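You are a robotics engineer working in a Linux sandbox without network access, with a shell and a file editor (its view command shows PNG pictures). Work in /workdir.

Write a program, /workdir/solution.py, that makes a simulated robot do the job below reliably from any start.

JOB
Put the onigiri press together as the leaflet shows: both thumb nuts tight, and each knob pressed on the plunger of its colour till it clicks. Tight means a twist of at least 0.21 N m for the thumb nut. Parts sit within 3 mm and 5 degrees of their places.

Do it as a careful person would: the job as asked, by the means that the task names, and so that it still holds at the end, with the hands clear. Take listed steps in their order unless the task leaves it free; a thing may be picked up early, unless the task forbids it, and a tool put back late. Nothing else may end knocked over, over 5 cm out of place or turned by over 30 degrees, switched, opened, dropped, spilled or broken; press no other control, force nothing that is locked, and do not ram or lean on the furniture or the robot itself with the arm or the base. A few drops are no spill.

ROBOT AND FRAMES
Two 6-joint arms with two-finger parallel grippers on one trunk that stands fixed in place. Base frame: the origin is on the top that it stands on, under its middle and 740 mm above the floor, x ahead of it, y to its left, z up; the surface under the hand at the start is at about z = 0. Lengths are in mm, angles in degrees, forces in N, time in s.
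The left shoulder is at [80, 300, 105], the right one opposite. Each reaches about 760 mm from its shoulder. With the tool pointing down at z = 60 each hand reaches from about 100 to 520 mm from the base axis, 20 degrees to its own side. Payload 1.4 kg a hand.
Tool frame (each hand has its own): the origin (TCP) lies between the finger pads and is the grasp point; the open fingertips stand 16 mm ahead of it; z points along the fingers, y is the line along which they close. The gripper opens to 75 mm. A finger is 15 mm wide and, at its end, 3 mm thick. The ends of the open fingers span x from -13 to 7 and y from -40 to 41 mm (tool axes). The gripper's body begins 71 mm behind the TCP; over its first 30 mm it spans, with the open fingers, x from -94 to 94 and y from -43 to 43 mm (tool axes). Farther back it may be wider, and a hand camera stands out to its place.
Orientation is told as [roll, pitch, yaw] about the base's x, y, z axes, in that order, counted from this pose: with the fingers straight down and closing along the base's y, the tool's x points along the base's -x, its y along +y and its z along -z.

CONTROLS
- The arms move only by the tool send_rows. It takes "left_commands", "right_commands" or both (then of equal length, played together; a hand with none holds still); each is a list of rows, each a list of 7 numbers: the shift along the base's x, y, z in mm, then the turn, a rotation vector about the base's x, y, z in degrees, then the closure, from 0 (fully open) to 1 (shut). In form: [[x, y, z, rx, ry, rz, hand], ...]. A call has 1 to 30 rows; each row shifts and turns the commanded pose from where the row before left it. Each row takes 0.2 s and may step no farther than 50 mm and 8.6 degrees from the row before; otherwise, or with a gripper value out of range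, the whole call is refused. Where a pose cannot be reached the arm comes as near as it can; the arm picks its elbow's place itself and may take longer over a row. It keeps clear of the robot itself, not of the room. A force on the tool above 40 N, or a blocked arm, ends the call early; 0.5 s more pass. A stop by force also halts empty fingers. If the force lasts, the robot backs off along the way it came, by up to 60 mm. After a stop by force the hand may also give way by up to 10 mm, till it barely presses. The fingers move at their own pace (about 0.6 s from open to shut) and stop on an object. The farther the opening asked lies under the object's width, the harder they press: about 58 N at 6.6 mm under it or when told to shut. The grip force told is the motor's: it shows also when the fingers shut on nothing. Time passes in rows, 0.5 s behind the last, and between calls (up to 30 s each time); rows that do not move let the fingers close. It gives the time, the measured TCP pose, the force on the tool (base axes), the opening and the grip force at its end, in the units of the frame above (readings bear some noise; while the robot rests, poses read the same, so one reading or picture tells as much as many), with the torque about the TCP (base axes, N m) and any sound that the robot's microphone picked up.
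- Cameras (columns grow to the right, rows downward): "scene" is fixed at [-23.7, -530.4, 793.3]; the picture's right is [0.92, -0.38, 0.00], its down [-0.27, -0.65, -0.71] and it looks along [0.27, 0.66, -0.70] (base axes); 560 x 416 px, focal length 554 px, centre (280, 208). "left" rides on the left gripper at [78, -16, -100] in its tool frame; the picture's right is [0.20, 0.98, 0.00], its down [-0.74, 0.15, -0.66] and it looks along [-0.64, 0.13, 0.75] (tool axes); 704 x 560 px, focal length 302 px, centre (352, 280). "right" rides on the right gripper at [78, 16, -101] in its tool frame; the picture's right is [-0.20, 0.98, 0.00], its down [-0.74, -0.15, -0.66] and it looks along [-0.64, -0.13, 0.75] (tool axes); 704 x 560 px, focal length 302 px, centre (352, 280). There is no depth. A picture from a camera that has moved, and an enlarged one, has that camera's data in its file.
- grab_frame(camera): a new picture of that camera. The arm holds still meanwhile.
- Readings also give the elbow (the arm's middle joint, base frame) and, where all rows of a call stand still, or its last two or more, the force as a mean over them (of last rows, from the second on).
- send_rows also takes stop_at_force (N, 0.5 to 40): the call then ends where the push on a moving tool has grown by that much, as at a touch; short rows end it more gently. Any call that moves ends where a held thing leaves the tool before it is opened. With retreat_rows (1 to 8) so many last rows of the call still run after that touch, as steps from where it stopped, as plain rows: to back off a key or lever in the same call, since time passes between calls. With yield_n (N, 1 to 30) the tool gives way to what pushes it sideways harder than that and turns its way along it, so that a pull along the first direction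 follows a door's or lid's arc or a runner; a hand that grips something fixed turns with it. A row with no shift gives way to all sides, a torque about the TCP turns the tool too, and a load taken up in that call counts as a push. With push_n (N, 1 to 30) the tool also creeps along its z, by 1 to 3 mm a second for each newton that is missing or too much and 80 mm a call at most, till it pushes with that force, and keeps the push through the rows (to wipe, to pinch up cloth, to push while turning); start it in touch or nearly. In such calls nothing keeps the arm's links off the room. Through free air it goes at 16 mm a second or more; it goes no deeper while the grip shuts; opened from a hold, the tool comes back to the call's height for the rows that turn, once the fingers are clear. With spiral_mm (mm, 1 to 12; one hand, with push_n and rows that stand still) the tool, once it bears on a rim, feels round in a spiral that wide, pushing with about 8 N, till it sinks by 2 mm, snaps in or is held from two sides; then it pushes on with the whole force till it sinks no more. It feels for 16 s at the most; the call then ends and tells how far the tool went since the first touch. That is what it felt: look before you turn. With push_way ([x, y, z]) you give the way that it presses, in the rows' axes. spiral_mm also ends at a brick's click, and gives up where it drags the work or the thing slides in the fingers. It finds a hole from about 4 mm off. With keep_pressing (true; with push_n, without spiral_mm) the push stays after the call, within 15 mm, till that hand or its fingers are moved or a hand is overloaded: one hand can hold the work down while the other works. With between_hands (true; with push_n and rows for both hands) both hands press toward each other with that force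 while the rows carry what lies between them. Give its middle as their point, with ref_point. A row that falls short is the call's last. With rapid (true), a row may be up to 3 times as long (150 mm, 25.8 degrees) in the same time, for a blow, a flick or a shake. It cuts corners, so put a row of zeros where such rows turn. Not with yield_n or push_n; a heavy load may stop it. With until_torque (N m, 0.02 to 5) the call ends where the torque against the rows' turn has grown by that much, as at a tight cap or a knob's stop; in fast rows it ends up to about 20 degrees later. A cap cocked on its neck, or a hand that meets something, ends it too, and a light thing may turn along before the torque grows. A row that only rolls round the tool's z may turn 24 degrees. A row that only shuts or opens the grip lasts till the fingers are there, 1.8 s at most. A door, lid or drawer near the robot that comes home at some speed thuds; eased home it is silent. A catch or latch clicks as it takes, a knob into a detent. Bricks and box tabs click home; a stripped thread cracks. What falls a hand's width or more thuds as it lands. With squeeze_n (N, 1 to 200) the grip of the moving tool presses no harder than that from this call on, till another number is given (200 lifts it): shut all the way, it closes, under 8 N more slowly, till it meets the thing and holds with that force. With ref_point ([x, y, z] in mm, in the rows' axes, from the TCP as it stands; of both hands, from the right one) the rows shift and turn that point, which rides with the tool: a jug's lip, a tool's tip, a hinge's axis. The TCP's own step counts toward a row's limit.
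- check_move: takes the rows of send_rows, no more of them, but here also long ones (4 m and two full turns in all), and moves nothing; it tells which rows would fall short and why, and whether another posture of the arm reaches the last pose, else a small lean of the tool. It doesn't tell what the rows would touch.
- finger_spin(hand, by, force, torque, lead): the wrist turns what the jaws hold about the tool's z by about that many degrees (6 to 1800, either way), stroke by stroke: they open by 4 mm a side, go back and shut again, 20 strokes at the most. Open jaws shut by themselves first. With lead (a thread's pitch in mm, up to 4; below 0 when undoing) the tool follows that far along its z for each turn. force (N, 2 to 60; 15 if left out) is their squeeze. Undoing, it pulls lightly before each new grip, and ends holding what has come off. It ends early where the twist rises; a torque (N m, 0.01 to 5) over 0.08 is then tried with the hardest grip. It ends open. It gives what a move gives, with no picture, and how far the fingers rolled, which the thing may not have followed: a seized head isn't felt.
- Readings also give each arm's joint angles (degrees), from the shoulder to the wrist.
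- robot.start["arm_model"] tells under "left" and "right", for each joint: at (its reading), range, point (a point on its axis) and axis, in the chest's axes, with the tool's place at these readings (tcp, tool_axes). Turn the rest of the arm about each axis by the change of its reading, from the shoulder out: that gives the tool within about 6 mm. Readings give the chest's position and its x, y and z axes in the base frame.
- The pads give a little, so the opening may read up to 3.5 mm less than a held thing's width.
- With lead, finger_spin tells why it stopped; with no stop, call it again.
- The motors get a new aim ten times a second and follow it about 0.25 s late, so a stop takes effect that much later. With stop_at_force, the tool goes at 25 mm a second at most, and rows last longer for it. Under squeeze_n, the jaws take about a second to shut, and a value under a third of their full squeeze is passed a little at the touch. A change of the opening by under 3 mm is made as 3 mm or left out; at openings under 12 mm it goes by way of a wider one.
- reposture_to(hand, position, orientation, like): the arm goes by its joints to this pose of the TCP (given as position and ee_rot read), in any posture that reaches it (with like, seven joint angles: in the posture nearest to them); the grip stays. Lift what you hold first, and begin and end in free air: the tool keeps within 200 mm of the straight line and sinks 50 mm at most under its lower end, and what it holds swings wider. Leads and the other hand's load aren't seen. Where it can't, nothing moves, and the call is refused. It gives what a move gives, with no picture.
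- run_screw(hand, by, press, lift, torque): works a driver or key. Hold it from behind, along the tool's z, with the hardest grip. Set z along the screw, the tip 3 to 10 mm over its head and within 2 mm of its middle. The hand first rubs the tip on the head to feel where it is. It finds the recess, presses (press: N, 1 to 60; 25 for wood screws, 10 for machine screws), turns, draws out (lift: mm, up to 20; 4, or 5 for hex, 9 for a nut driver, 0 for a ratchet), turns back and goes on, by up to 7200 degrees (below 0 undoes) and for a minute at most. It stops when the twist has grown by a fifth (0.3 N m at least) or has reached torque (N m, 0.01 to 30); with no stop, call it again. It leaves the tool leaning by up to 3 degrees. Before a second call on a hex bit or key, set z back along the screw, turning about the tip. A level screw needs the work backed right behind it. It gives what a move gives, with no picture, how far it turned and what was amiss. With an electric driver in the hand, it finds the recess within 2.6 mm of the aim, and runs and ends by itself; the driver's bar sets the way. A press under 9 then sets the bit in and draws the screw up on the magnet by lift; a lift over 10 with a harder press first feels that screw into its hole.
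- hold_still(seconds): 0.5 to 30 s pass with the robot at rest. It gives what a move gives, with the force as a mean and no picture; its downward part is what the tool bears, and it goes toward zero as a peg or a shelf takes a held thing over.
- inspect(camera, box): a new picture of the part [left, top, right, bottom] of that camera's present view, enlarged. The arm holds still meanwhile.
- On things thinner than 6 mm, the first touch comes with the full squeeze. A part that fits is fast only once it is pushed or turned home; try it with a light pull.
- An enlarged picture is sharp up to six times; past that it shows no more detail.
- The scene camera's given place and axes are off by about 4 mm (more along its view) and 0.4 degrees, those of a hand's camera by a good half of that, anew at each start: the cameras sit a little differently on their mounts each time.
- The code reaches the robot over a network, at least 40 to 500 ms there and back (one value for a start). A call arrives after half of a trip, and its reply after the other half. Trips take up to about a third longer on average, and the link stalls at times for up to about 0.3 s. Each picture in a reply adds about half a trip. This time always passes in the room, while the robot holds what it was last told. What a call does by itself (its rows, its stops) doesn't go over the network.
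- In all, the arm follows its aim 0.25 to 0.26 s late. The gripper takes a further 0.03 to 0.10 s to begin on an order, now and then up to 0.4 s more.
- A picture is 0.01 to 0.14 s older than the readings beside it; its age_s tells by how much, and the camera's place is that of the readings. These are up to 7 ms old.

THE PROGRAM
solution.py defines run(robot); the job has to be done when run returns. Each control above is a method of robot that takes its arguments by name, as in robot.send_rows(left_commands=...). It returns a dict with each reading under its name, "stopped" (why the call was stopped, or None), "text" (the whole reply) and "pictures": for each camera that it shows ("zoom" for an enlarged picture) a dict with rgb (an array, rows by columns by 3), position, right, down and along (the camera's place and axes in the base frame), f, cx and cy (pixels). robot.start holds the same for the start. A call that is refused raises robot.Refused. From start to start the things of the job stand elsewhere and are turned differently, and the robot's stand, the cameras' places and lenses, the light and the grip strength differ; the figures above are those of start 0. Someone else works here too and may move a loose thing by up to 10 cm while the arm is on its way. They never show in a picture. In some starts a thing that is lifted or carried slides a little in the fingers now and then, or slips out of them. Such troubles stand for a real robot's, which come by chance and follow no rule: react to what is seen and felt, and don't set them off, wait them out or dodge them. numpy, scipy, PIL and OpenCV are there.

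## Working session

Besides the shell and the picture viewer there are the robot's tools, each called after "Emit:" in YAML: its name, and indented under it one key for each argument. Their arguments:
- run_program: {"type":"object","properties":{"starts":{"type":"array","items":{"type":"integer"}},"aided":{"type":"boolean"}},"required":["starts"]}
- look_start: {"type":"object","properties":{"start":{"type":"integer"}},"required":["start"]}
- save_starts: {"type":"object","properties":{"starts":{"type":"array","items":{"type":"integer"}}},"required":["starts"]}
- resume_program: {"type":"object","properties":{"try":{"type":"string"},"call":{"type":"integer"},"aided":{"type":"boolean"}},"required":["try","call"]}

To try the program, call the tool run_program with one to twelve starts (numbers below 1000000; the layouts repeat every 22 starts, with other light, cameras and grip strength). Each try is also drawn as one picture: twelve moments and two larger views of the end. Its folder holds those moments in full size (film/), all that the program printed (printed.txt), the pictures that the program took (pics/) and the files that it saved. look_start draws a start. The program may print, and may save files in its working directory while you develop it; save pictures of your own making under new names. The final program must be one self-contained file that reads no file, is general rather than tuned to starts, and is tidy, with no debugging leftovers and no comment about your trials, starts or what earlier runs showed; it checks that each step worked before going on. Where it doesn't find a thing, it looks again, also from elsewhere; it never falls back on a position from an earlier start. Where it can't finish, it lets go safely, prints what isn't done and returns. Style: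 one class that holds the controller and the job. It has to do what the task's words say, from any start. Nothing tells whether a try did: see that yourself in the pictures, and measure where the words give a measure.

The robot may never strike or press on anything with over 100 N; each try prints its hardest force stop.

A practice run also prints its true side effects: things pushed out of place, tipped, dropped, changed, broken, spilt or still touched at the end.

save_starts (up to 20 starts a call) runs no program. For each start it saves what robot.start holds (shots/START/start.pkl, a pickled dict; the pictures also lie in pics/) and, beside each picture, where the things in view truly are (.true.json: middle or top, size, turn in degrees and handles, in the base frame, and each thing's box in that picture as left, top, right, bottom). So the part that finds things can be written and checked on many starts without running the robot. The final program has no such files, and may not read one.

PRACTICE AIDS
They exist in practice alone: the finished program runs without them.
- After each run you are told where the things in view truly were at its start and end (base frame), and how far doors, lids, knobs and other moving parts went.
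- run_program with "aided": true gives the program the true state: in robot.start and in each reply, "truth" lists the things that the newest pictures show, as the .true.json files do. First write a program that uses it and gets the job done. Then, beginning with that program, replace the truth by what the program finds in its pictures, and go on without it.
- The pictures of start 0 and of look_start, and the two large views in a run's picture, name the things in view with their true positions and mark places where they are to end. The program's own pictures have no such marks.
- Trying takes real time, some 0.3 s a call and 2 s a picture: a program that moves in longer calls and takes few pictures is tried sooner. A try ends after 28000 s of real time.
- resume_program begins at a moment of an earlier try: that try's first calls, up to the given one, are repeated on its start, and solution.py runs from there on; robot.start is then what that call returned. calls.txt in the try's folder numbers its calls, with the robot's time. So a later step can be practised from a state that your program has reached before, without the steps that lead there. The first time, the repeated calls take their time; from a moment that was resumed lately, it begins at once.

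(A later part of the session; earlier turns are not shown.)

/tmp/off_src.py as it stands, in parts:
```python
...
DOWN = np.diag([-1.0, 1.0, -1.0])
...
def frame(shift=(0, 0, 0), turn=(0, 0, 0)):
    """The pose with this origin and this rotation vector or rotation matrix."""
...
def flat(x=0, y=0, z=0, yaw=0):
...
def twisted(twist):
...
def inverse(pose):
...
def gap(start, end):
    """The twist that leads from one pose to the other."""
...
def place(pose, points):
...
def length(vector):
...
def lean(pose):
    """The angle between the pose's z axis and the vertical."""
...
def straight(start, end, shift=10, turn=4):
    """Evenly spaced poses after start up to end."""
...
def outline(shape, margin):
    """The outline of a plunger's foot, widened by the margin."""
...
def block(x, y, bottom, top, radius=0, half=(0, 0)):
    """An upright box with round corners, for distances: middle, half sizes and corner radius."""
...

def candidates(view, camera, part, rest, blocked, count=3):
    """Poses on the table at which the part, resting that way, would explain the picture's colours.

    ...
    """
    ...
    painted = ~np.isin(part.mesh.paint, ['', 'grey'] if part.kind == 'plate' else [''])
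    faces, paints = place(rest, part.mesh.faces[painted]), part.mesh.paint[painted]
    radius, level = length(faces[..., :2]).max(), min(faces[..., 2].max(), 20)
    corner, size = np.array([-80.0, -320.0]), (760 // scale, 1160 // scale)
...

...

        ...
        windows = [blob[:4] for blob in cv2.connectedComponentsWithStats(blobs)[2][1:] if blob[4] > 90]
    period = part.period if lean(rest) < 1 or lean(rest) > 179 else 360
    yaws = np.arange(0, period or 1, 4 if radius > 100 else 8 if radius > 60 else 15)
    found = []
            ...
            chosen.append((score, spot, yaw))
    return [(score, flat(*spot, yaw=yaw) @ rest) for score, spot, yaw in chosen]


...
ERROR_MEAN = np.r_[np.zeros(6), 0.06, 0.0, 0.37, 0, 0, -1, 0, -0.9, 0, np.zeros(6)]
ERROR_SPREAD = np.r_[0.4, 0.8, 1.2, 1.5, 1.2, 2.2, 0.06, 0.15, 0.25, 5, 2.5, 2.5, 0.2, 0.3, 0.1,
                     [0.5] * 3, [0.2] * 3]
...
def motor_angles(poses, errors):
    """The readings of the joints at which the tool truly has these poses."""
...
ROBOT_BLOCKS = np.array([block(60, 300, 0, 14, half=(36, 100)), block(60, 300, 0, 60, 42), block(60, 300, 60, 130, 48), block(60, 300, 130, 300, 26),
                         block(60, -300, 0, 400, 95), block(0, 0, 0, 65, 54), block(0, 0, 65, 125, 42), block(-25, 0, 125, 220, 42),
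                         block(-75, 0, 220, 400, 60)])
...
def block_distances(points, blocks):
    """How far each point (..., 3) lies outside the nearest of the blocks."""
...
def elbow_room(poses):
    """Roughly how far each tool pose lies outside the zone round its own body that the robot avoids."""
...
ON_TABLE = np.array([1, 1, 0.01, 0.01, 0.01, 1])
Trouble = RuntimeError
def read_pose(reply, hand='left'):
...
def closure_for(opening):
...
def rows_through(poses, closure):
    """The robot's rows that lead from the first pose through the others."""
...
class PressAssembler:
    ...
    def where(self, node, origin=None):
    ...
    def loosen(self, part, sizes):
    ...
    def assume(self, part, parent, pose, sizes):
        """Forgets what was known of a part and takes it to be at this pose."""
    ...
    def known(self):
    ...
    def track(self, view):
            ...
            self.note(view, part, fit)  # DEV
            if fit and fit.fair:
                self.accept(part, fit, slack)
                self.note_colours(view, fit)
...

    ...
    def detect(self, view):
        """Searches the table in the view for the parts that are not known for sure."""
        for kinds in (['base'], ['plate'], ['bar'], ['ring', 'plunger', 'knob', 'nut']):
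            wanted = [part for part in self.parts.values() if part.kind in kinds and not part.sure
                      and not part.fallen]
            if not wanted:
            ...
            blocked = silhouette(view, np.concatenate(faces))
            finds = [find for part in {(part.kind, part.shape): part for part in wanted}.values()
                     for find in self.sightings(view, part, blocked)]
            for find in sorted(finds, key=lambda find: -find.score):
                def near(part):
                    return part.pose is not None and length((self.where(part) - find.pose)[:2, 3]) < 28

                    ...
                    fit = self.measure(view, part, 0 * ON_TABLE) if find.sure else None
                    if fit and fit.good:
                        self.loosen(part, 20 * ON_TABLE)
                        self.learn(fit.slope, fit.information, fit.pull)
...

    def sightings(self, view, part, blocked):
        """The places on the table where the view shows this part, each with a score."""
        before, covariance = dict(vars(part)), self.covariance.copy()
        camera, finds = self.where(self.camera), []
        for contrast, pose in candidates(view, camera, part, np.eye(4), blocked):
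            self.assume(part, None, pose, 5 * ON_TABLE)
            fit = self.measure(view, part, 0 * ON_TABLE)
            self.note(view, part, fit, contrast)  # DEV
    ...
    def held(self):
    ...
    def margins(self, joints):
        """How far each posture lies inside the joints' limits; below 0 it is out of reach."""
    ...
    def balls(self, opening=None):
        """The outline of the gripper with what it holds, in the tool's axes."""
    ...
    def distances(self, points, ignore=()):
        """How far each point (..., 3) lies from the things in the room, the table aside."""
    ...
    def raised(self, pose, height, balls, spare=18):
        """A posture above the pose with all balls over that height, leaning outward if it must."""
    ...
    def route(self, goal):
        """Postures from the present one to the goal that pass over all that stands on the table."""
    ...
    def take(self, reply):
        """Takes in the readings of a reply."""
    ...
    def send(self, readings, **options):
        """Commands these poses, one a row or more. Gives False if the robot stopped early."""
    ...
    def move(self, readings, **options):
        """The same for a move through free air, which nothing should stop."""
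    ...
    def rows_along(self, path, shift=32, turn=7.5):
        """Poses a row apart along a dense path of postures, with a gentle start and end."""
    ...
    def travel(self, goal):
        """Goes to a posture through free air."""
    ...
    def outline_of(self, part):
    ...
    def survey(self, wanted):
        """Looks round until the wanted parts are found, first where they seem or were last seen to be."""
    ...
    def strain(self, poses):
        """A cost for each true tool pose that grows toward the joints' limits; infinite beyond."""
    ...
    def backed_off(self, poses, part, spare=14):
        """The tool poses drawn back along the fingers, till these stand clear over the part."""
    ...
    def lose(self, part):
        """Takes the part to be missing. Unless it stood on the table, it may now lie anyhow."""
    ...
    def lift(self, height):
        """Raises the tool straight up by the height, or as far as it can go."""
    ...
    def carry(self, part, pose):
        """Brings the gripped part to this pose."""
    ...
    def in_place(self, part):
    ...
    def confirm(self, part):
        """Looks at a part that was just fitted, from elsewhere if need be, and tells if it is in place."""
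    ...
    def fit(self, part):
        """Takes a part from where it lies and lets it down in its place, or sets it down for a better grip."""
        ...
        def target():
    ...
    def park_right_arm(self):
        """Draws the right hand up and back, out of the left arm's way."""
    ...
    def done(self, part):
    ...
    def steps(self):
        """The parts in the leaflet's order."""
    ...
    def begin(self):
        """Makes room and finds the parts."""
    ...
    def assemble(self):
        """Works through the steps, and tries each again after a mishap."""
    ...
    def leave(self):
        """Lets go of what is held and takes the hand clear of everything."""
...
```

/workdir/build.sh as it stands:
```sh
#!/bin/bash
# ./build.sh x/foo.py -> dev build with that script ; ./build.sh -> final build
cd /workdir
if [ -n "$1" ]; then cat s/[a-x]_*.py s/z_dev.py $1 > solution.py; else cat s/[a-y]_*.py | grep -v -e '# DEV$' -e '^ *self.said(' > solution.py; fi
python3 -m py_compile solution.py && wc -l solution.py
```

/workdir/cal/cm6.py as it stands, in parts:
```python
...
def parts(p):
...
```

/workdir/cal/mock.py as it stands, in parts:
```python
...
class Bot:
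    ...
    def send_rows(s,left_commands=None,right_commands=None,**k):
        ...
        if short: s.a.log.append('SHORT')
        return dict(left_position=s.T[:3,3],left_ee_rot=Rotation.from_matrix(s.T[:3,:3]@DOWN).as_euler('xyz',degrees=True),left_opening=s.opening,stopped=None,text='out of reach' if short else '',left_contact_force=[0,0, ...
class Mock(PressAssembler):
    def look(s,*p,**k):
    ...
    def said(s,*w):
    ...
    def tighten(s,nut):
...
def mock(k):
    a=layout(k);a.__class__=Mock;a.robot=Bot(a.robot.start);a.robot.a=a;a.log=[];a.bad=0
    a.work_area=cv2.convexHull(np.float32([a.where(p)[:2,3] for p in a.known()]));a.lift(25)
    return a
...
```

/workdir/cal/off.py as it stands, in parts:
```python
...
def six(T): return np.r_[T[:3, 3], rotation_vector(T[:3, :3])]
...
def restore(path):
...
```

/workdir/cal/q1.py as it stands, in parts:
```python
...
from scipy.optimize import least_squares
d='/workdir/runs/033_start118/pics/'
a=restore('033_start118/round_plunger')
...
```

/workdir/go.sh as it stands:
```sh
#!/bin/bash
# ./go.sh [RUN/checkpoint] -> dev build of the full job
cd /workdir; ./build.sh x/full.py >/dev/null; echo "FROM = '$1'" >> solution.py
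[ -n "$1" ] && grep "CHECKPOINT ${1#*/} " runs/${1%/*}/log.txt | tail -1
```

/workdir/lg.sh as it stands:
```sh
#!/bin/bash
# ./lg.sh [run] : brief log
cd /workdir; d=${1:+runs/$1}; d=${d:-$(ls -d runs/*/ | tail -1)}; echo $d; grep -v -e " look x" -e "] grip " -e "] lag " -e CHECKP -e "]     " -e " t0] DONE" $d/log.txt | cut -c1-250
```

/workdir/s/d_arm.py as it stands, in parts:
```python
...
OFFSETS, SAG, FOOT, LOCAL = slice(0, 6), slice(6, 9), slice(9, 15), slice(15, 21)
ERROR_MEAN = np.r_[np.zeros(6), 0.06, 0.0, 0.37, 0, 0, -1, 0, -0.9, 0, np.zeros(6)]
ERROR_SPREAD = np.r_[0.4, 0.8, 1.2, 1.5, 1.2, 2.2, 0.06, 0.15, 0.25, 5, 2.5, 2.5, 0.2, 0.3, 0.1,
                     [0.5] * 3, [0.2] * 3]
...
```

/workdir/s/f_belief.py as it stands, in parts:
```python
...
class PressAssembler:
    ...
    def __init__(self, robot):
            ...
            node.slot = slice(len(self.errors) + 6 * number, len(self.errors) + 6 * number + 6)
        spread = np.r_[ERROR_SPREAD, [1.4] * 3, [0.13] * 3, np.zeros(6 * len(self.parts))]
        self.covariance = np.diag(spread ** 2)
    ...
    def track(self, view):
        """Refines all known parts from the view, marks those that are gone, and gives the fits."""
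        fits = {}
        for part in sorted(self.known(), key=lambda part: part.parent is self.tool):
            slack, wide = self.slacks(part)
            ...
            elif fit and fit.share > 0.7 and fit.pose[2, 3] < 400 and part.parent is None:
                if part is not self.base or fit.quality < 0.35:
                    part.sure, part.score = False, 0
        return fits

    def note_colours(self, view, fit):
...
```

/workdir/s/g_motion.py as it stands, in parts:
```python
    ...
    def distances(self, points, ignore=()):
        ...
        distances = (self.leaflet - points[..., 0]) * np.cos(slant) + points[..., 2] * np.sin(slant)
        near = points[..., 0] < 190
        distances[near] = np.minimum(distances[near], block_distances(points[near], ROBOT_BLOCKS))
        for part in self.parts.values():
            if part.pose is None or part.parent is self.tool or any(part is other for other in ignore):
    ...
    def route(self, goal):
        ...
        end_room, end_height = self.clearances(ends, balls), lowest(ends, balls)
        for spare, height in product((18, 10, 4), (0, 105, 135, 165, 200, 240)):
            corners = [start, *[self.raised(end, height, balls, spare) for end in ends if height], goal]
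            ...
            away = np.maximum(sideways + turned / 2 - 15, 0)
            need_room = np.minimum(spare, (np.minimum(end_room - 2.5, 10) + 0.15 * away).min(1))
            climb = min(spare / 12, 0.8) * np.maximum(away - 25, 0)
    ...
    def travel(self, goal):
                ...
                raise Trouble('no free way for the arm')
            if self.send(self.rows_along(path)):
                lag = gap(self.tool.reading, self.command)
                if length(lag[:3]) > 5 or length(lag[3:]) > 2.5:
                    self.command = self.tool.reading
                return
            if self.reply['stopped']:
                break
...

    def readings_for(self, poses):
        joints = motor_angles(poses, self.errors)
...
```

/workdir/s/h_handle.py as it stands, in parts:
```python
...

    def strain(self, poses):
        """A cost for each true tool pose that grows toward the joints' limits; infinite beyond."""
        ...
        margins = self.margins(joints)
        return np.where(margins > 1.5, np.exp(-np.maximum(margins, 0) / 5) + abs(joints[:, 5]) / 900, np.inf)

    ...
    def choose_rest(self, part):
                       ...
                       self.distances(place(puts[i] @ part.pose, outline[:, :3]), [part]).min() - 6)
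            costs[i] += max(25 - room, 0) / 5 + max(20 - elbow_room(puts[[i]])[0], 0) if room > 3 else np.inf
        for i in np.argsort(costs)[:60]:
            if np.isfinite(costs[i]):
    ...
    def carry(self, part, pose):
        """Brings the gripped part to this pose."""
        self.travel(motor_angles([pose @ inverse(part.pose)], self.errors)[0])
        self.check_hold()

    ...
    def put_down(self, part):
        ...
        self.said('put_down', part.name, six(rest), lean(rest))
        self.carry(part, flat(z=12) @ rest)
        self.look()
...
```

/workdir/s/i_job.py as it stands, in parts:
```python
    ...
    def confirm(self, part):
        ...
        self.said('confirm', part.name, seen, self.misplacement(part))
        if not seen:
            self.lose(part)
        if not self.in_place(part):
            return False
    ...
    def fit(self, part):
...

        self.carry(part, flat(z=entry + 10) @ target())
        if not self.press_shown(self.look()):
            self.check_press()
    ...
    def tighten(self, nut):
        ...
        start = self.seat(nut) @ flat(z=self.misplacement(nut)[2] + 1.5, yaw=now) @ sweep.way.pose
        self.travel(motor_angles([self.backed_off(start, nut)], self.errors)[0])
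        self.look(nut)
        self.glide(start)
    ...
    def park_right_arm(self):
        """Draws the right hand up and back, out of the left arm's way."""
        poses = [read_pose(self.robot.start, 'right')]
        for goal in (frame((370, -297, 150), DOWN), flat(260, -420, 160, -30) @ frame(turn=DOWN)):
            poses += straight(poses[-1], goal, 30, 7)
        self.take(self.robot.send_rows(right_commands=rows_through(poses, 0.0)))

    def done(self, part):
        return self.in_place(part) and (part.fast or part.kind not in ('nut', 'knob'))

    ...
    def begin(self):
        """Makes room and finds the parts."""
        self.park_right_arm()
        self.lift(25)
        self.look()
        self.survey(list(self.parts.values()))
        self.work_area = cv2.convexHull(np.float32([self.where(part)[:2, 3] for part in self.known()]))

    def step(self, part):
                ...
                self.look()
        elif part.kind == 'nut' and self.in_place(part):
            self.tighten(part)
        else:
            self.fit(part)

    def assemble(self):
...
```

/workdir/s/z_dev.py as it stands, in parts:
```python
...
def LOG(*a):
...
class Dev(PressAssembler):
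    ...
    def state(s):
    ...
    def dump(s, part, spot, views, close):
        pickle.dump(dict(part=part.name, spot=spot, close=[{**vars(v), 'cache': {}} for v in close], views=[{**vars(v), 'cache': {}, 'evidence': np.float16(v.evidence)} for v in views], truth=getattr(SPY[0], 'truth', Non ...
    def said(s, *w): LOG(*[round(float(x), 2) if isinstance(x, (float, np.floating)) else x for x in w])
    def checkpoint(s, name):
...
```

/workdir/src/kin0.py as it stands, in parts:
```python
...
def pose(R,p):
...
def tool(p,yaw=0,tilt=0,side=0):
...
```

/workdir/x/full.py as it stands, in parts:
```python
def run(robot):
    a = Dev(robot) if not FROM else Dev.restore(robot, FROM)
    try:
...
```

```bash
cd /workdir && cat > ed.py <<'E'
def sub(path, old, new, count=1):
    path='/workdir/'+path
    t=open(path).read(); assert t.count(old)>=1,(path,old[:70]); open(path,'w').write(t.replace(old,new) if count==0 else t.replace(old,new,count))
A,B,C,D,E,F,G,HF,H,J,Z=['s/%s.py'%n for n in 'a_geom b_models c_vision d_arm e_room f_belief g_motion h_fallen h_handle i_job z_dev'.split()]
E
python3 - <<'E'
from ed import *
sub(J,'''        """Draws the right hand up and back, out of the left arm's way."""
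        poses = [read_pose(self.robot.start, 'right')]
        for goal in (frame((370, -297, 150), DOWN), flat(260, -420, 160, -30) @ frame(turn=DOWN)):
            poses += straight(poses[-1], goal, 30, 7)
''','''        """Draws the right hand up and back, out of the left arm's way."""
        poses = [read_pose(self.reply, 'right')]
        for goal in (frame((370, -297, 150), DOWN), flat(260, -420, 160, -30) @ frame(turn=DOWN)):
            poses += straight(poses[-1], goal, 30, 7)
''')
sub(J,'''        """Makes room and finds the parts."""
        self.park_right_arm()
        self.lift(25)
        self.look()
        self.survey(list(self.parts.values()))
''','''        """Finds the parts. The right arm makes way if they lie near it."""
        self.lift(25)
        self.look()
        if not self.survey([self.base]):
            raise Trouble('the base is not to be found')
        if self.where(self.base)[1, 3] - self.reply['right_position'][1] < 600:
            self.park_right_arm()
        self.survey(list(self.parts.values()))
''')
sub(G,'''        near = points[..., 0] < 190
        distances[near] = np.minimum(distances[near], block_distances(points[near], ROBOT_BLOCKS))
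''','''        near = (points[..., 0] < 190) | (points[..., 1] < -130)
        x, y, z = self.reply['right_position']
        robot = np.r_[ROBOT_BLOCKS, [block(x, y, z - 20, 450, 50, (80, 10))]]
        distances[near] = np.minimum(distances[near], block_distances(points[near], robot))
''')
sub(J,"        return self.in_place(part) and (part.fast or part.kind not in ('nut', 'knob'))","        return part.fast if part.kind in ('nut', 'knob') else self.in_place(part)")
sub(J,'''        elif part.kind == 'nut' and self.in_place(part):
            self.tighten(part)
        else:
            self.fit(part)
''','''        elif part.kind == 'nut' and self.in_place(part):
            self.tighten(part)
        elif part.parent is not self.base or self.in_place(part) or not self.confirm(part):
            self.fit(part)
''')
sub(J,'''        if not seen:
            self.lose(part)
''','''        if not seen and not part.fast:
            self.lose(part)
''')
sub(J,'''        self.travel(motor_angles([self.backed_off(start, nut)], self.errors)[0])
''','''        above = self.raised(start, self.outline_of(nut)[:, 2].max() + 14, self.balls(48), 0)
        if above is None:
            raise Trouble('there is no room over the %s' % nut.name)
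        self.travel(above)
''')
sub(J,"        self.carry(part, flat(z=entry + 10) @ target())\n","        self.carry(part, flat(z=entry) @ target())\n",0)
sub(H,'''        """Brings the gripped part to this pose."""
        self.travel(motor_angles([pose @ inverse(part.pose)], self.errors)[0])
''','''        """Brings the gripped part to some way over this pose."""
        joints = motor_angles([flat(z=z) @ pose @ inverse(part.pose) for z in (10, 14, 18, 22)], self.errors)
        self.travel(joints[max(np.cumprod(self.margins(joints) > 1).sum() - 1, 0)])
''')
sub(H,"self.carry(part, flat(z=12) @ rest)","self.carry(part, flat(z=2) @ rest)")
sub(H,"    def strain(self, poses):","    def strain(self, poses):")
sub(H,"np.where(margins > 1.5, np.exp","np.where(margins > (0.6 if self.held() else 2.5), np.exp")
sub(H,'''            costs[i] += max(25 - room, 0) / 5 + max(20 - elbow_room(puts[[i]])[0], 0) if room > 3 else np.inf
''','''            inside = min(cv2.pointPolygonTest(self.work_area, tuple(point[:2]), True)
                         for point in place(puts[i] @ part.pose, outline[::5, :3]))
            costs[i] += max(25 - room, 0) / 5 + max(20 - elbow_room(puts[[i]])[0], 0) + max(-inside, 0)
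            costs[i] += 0 if room > 3 and inside > -20 else np.inf
''')
sub(J,"cv2.convexHull(np.float32([self.where(part)[:2, 3] for part in self.known()]))","cv2.convexHull(np.float32(np.vstack(list(map(self.outline_of, self.known())))[:, :2]))")
sub(G,'''            if self.send(self.rows_along(path)):
                lag = gap(self.tool.reading, self.command)
                if length(lag[:3]) > 5 or length(lag[3:]) > 2.5:
                    self.command = self.tool.reading
                return
''','''            if self.send(self.rows_along(path)):
                return self.come_to_rest()
''')
sub(G,'''    def readings_for(self, poses):''','''    def come_to_rest(self):
        """Waits for an arm that trails far behind, and allows for the lag that it keeps."""
        for _ in range(3):
            lag = gap(self.tool.reading, self.command)
            self.said('lag', lag)
            if length(lag[:3]) < 12 and length(lag[3:]) < 4:
                self.command = self.command @ twisted(-0.25 * lag)
                return
            self.move([self.command] * 2)
        self.command = self.tool.reading
        raise Trouble('the arm is held back')

    def readings_for(self, poses):''')
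sub(G,"product((18, 10, 4), (0, 105, 135, 165, 200, 240))","product((24, 16, 9, 4), (0, 105, 135, 165, 200, 240))")
sub(G,"(np.minimum(end_room - 2.5, 10) + 0.15 * away).min(1))","(np.minimum(end_room - 3, 18) + (0.1 + spare / 100) * away).min(1))")
sub(F,'''        fits = {}
        for part in sorted''','''        fits, gone = {}, []
        for part in sorted''')
sub(F,'''                if part is not self.base or fit.quality < 0.35:
                    part.sure, part.score = False, 0
        return fits
''','''                gone += [part] * (part is not self.base)
        for part in gone if len(gone) <= max(len(fits), 1) else []:
            part.sure, part.score = False, 0
        return fits
''')
sub(Z,"truth=getattr(SPY[0], 'truth', None)","truth=vars(SPY[0]).get('truth')")
sub('cal/mock.py',"left_opening=s.opening,","left_opening=s.opening,right_position=[260,-420,160],")
sub('cal/mock.py',"a.work_area=cv2.convexHull(np.float32([a.where(p)[:2,3] for p in a.known()]))","a.work_area=cv2.convexHull(np.float32(np.vstack([a.outline_of(p) for p in a.known()])[:,:2]))")
sub('lg.sh','-e "] lag "','-e "] lag " -e "forearm leant"') if False else None
E
grep -v -e "forearm leant" runs/033_start121/log.txt | awk '/survey 12/{exit} {print}' | grep " look x" | sed 's/ look//; s/[a-z]* q[0-9.]* v[0-9.]*\( s[0-9]*\)\?\( c[0-9.]*\)\?; //g' | cut -c1-150 | head -50
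```

```text
[3 t4]   x1.0 2.4s bas?hearin?pinkno?yelkno?rouplu?secthunut? q0.86 v1.0
[5 t10]   x1.0 2.8s bas!grekno?secthunut? q0.82 v1.0
[6 t10]   x3.3 0.6s 
[8 t18]   x1.0 1.2s pinkno?secthunut? q0.66 v1.0
[10 t22]   x1.0 1.6s hearin?tririn?secthunut? q0.83 v1.0
[11 t22]   x3.3 0.8s pinkno~hearin? q0.52 v1.0
[13 t28]   x1.0 1.3s hearin?secthunut? q0.85 v1.0
[15 t33]   x1.0 0.7s bas?secthunut? q0.82 v1.0
[16 t33]   x3.3 0.3s bas! q0.21 v0.3 c0.4
[18 t38]   x1.0 0.4s bas~secthunut? q0.85 v0.8
[19 t38]   x3.3 0.3s bas!secthunut? q0.80 v0.8
[21 t43]   x1.0 2.4s moupla?guibar?yelkno?rouplu? q0.87 v1.0
[25 t49]   x1.0 1.5s yelkno!guibar?heaplu?heaplu?tririn?triplu?rourin? q0.90 v1.0
[29 t55]   x1.0 0.4s secthunut? q0.75 v1.0
[30 t55]   x3.3 0.2s 
[34 t60]   x1.0 0.4s secthunut? q0.62 v1.0
[35 t60]   x3.3 0.2s 
[37 t67]   x1.0 0.4s guibar?grekno? q0.68 v1.0
[39 t71]   x1.0 0.4s guibar? q0.90 v1.0
[41 t77]   x1.0 0.2s rouplu q0.88 v1.0
[43 t82]   x1.0 0.2s triplu q0.85 v1.0 c0.5
[45 t86]   x1.0 0.3s rouplu q0.88 v0.9
[47 t92]   x1.0 0.1s 
[52 t104]   x1.0 0.2s rouplu q0.85 v1.0
[56 t110]   x1.0 0.2s rourin q0.85 v0.4
[58 t116]   x1.0 0.2s grekno q0.73 v1.0
[60 t121]   x1.0 0.1s secthunut?secthunut? q0.80 v1.0
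[62 t128]   x1.0 0.2s yelkno!grekno! q0.71 v0.6
[64 t133]   x1.0 0.2s tririn q0.82 v0.5
[66 t137]   x1.0 0.1s heaplu q0.85 v0.9
[68 t142]   x1.0 0.1s rouplu q0.91 v0.5
```

```bash
cd /workdir && python3 mont.py v/a.jpg 4 0.6 runs/033_start121/fit00{05,06,11,16,29,30,60,62}.jpg; cd cal; python3 - <<'E'
from off import *
a=restore('033_start121/survey')
for p in a.parts.values():
    if not p.sure or p.kind=='nut': print(p.name,p.sure,p.score,None if p.pose is None else six(p.pose))
E
```

```text
first thumb nut False 1.684201772758168 [364.57 699.92   0.     0.     0.     0.08]
second thumb nut False 1.4850900150046127 [ 63.91 515.97   0.     0.     0.    -0.74]
```

View /workdir/v/a.jpg

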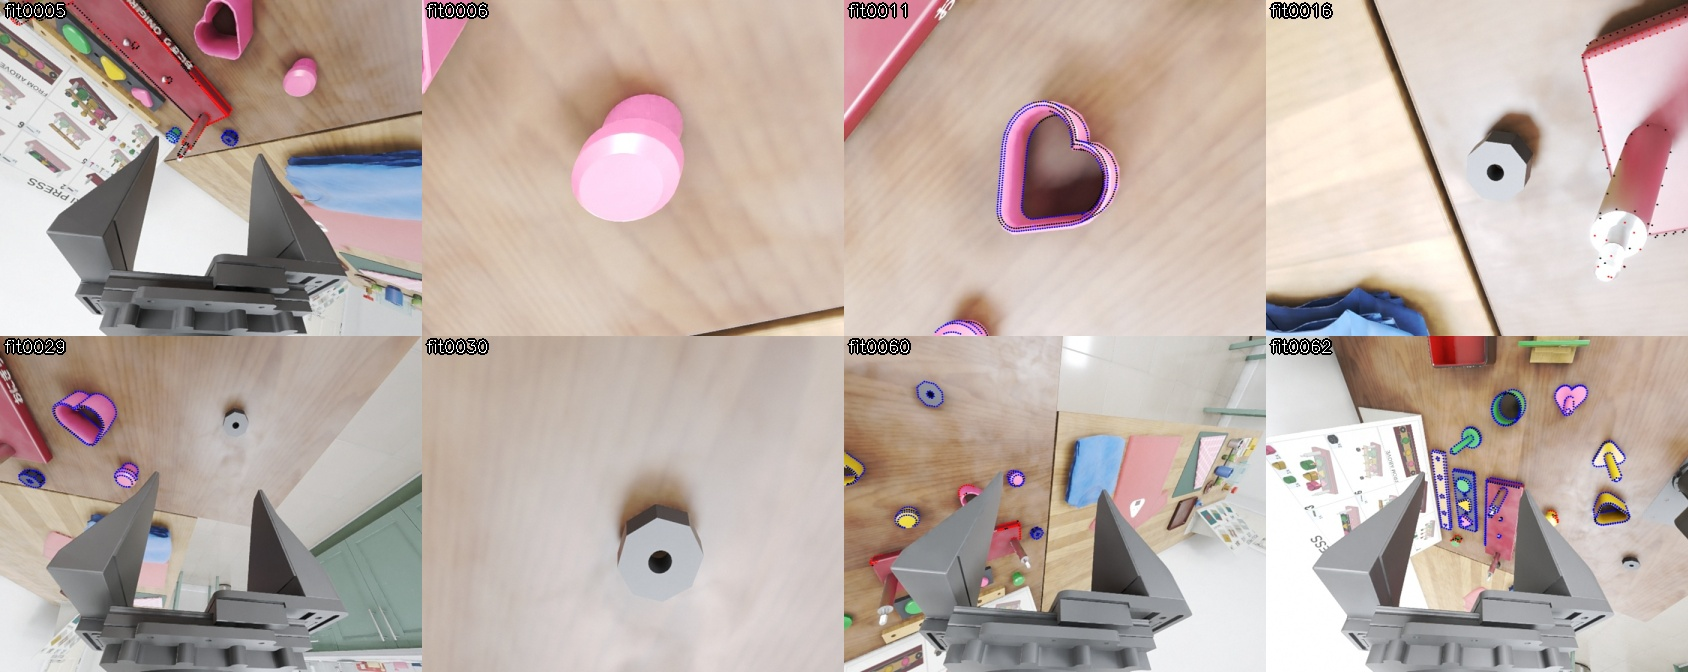

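```bash
cd /workdir && python3 - <<'E'
from ed import *
sub(F,'''            finds = [find for part in {(part.kind, part.shape): part for part in wanted}.values()
                     for find in self.sightings(view, part, blocked)]
''','''            finds = [find for part in {(part.kind, part.shape): part for part in wanted}.values()
                     for find in self.sightings(view, part, candidates(view, camera, part, blocked))]
            finds += [find for part in wanted if part.pose is not None
                      for find in self.sightings(view, part, [(0, part.pose)]) if find.sure]
''')
sub(F,'''        for kinds in (['base'], ['plate'], ['bar'], ['ring', 'plunger', 'knob', 'nut']):
''','''        for kinds in (['base'], ['plate'], ['bar'], ['ring', 'plunger', 'knob', 'nut']):
            camera = self.where(self.camera)
''')
sub(F,"                    if fit and fit.good:\n                        self.loosen(part, 20","                    if fit and fit.fair:\n                        self.loosen(part, 20")
sub(F,'''    def sightings(self, view, part, blocked):
        """The places on the table where the view shows this part, each with a score."""''','''    def sightings(self, view, part, guesses):
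        """Those of the guessed poses, each with its colours' contrast, near which the view shows the part."""''')
sub(F,'''        for contrast, pose in candidates(view, camera, part, np.eye(4), blocked):
            self.assume(part, None, pose, 5 * ON_TABLE)
''','''        for contrast, pose in guesses:
            self.assume(part, None, pose, 5 * ON_TABLE * [1, 1, 1, 1, 1, 1 if contrast else 2])
''')
sub(F,"            if fit and fit.good:\n                seen = place(camera","            if fit and (fit.good or fit.fair and fit.quality > 0.75 and len(fit.points) > 120):\n                seen = place(camera")
sub(C,'''def candidates(view, camera, part, rest, blocked, count=3):
    """Poses on the table at which the part, resting that way, would explain the picture's colours.''','''def candidates(view, camera, part, blocked, count=3):
    """Upright poses on the table at which the part would explain the picture's colours.''')
sub(C,"faces, paints = place(rest, part.mesh.faces[painted]), part.mesh.paint[painted]\n    radius","faces, paints = part.mesh.faces[painted], part.mesh.paint[painted]\n    radius")
sub(C,"    period = part.period if lean(rest) < 1 or lean(rest) > 179 else 360\n","    period = part.period\n")
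sub(C,"flat(*spot, yaw=yaw) @ rest) for","flat(*spot, yaw=yaw)) for")
E
cd cal; python3 - <<'E'
from off import *
L=[];Cm=[]
for f in sorted(glob.glob('/workdir/runs/03[13]_start*/guide_bar.pkl')):
    a=restore(f[14:-4]);L.append(a.errors[:15]);Cm.append(gap(a.mount,a.camera.pose))
L=np.array(L);print(len(L));print(L.mean(0));print(L.std(0));print(ERROR_MEAN[:15]);print(ERROR_SPREAD[:15]);print(np.mean(Cm,0),np.std(Cm,0))
E
```

```text
16
[-0.03  0.05  0.34  0.12 -0.77 -1.36  0.05  0.02  0.32  0.91 -0.01 -1.79  0.15 -0.83  0.  ]
[0.16 0.35 0.31 2.1  0.77 1.98 0.01 0.05 0.11 1.99 1.45 1.25 0.12 0.34 0.01]
[ 0.    0.    0.    0.    0.    0.    0.06  0.    0.37  0.    0.   -1.    0.   -0.9   0.  ]
[0.4  0.8  1.2  1.5  1.2  2.2  0.06 0.15 0.25 5.   2.5  2.5  0.2  0.3  0.1 ]
[ 0.16  0.85 -0.42 -0.04  0.    0.01] [1.52 1.56 2.71 0.08 0.12 0.11]
```

```bash
cd /workdir && python3 - <<'E'
from ed import *
sub(D,'''ERROR_MEAN = np.r_[np.zeros(6), 0.06, 0.0, 0.37, 0, 0, -1, 0, -0.9, 0, np.zeros(6)]
ERROR_SPREAD = np.r_[0.4, 0.8, 1.2, 1.5, 1.2, 2.2,''','''ERROR_MEAN = np.r_[np.zeros(6), 0.06, 0.0, 0.35, 0, 0, -1, 0, -0.9, 0, np.zeros(6)]
ERROR_SPREAD = np.r_[0.4, 0.8, 1.2, 2.3, 1.4, 2.6,''')
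sub(F,"[1.4] * 3, [0.13] * 3","[2] * 3, [0.13] * 3")
open('x/drop.py','w').write('''
class Dropper(Dev):
    def carry(s, part, pose):
        rng = s.rng
        if part.name not in s.tested and rng.random() < CHANCE.get(part.kind, 0.3):
            s.tested.add(part.name); s.checkpoint('before_' + part.name.replace(' ', '_'))
            path = s.route(motor_angles([flat(z=12) @ pose @ inverse(part.pose)], s.errors)[0])
            if path is not None:
                u = min(rng.uniform(0.2, 1.1), 1); rows = s.rows_along(path); n = max(int(u * len(rows)), 1)
                rs = rows_through([s.command, *rows[:n + 2]], s.closure)
                for r in rs[n:]: r[6] = closure_for(s.width + 15)
                rs += [[0, 0, 0, 0, 0, 0, closure_for(s.width + 15)]] * 2
                for i in range(0, len(rs), 30): s.take(s.robot.send_rows(left_commands=rs[i:i + 30]))
                s.command = s.tool.reading if s.halt else rows[:n + 2][-1]
                LOG('DROPPED', part.name, round(u, 2), s.where(part)[:3, 3])
                raise Trouble('dropped')
        s.tested.add(part.name)
        super().carry(part, pose)
    def find_fallen(s, part):
        ok = super().find_fallen(part)
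        th = vars(SPY[0]).get('truth') or []
        th = th['things'] if isinstance(th, dict) else th
        LOG('FOUND' if ok else 'NOTFOUND', part.name, ok and (place(s.where(part), part.middle), round(lean(s.where(part)))), [t.get('centre') for t in th if t['name'].split()[-2:] == part.name.split()[-2:]])
        s.checkpoint('found_%d' % SPY[0].n)
        return ok
CHANCE = {'plate': 0.3, 'bar': 0.3, 'ring': 0.3, 'plunger': 0.35, 'nut': 0.3, 'knob': 0.4}
def run(robot):
    a = Dropper(robot) if not FROM else Dropper.restore(robot, FROM)
    try:
        if not FROM:
            a.tested = set(); a.rng = np.random.default_rng(int(robot.start['pictures']['left']['rgb'].sum()))
            a.begin(); LOG('survey', len(a.known()), len(a.visited)); a.checkpoint('survey')
        a.assemble(); a.leave()
        print('END', [p.name for p in a.steps() if not a.done(p)], 'cpu', round(time.process_time()))
    except Exception:
        LOG(traceback.format_exc()); a.checkpoint('error'); print('CRASH')
    a.state()
FROM = ''
''')
E
cd cal && timeout 300 python3 mock.py 0 1 6 12 16 && cd .. && ./go.sh
```

```text
0 10s chk 20 picks 13
1 14s chk 56 heri:0/10 trri:40/4 yekn:-15/4 picks 14
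6 11s chk 26 picks 13
12 9s chk 20 picks 13
16 12s chk 26 mopl:10/4 sethnu:-15/8 picks 13
```

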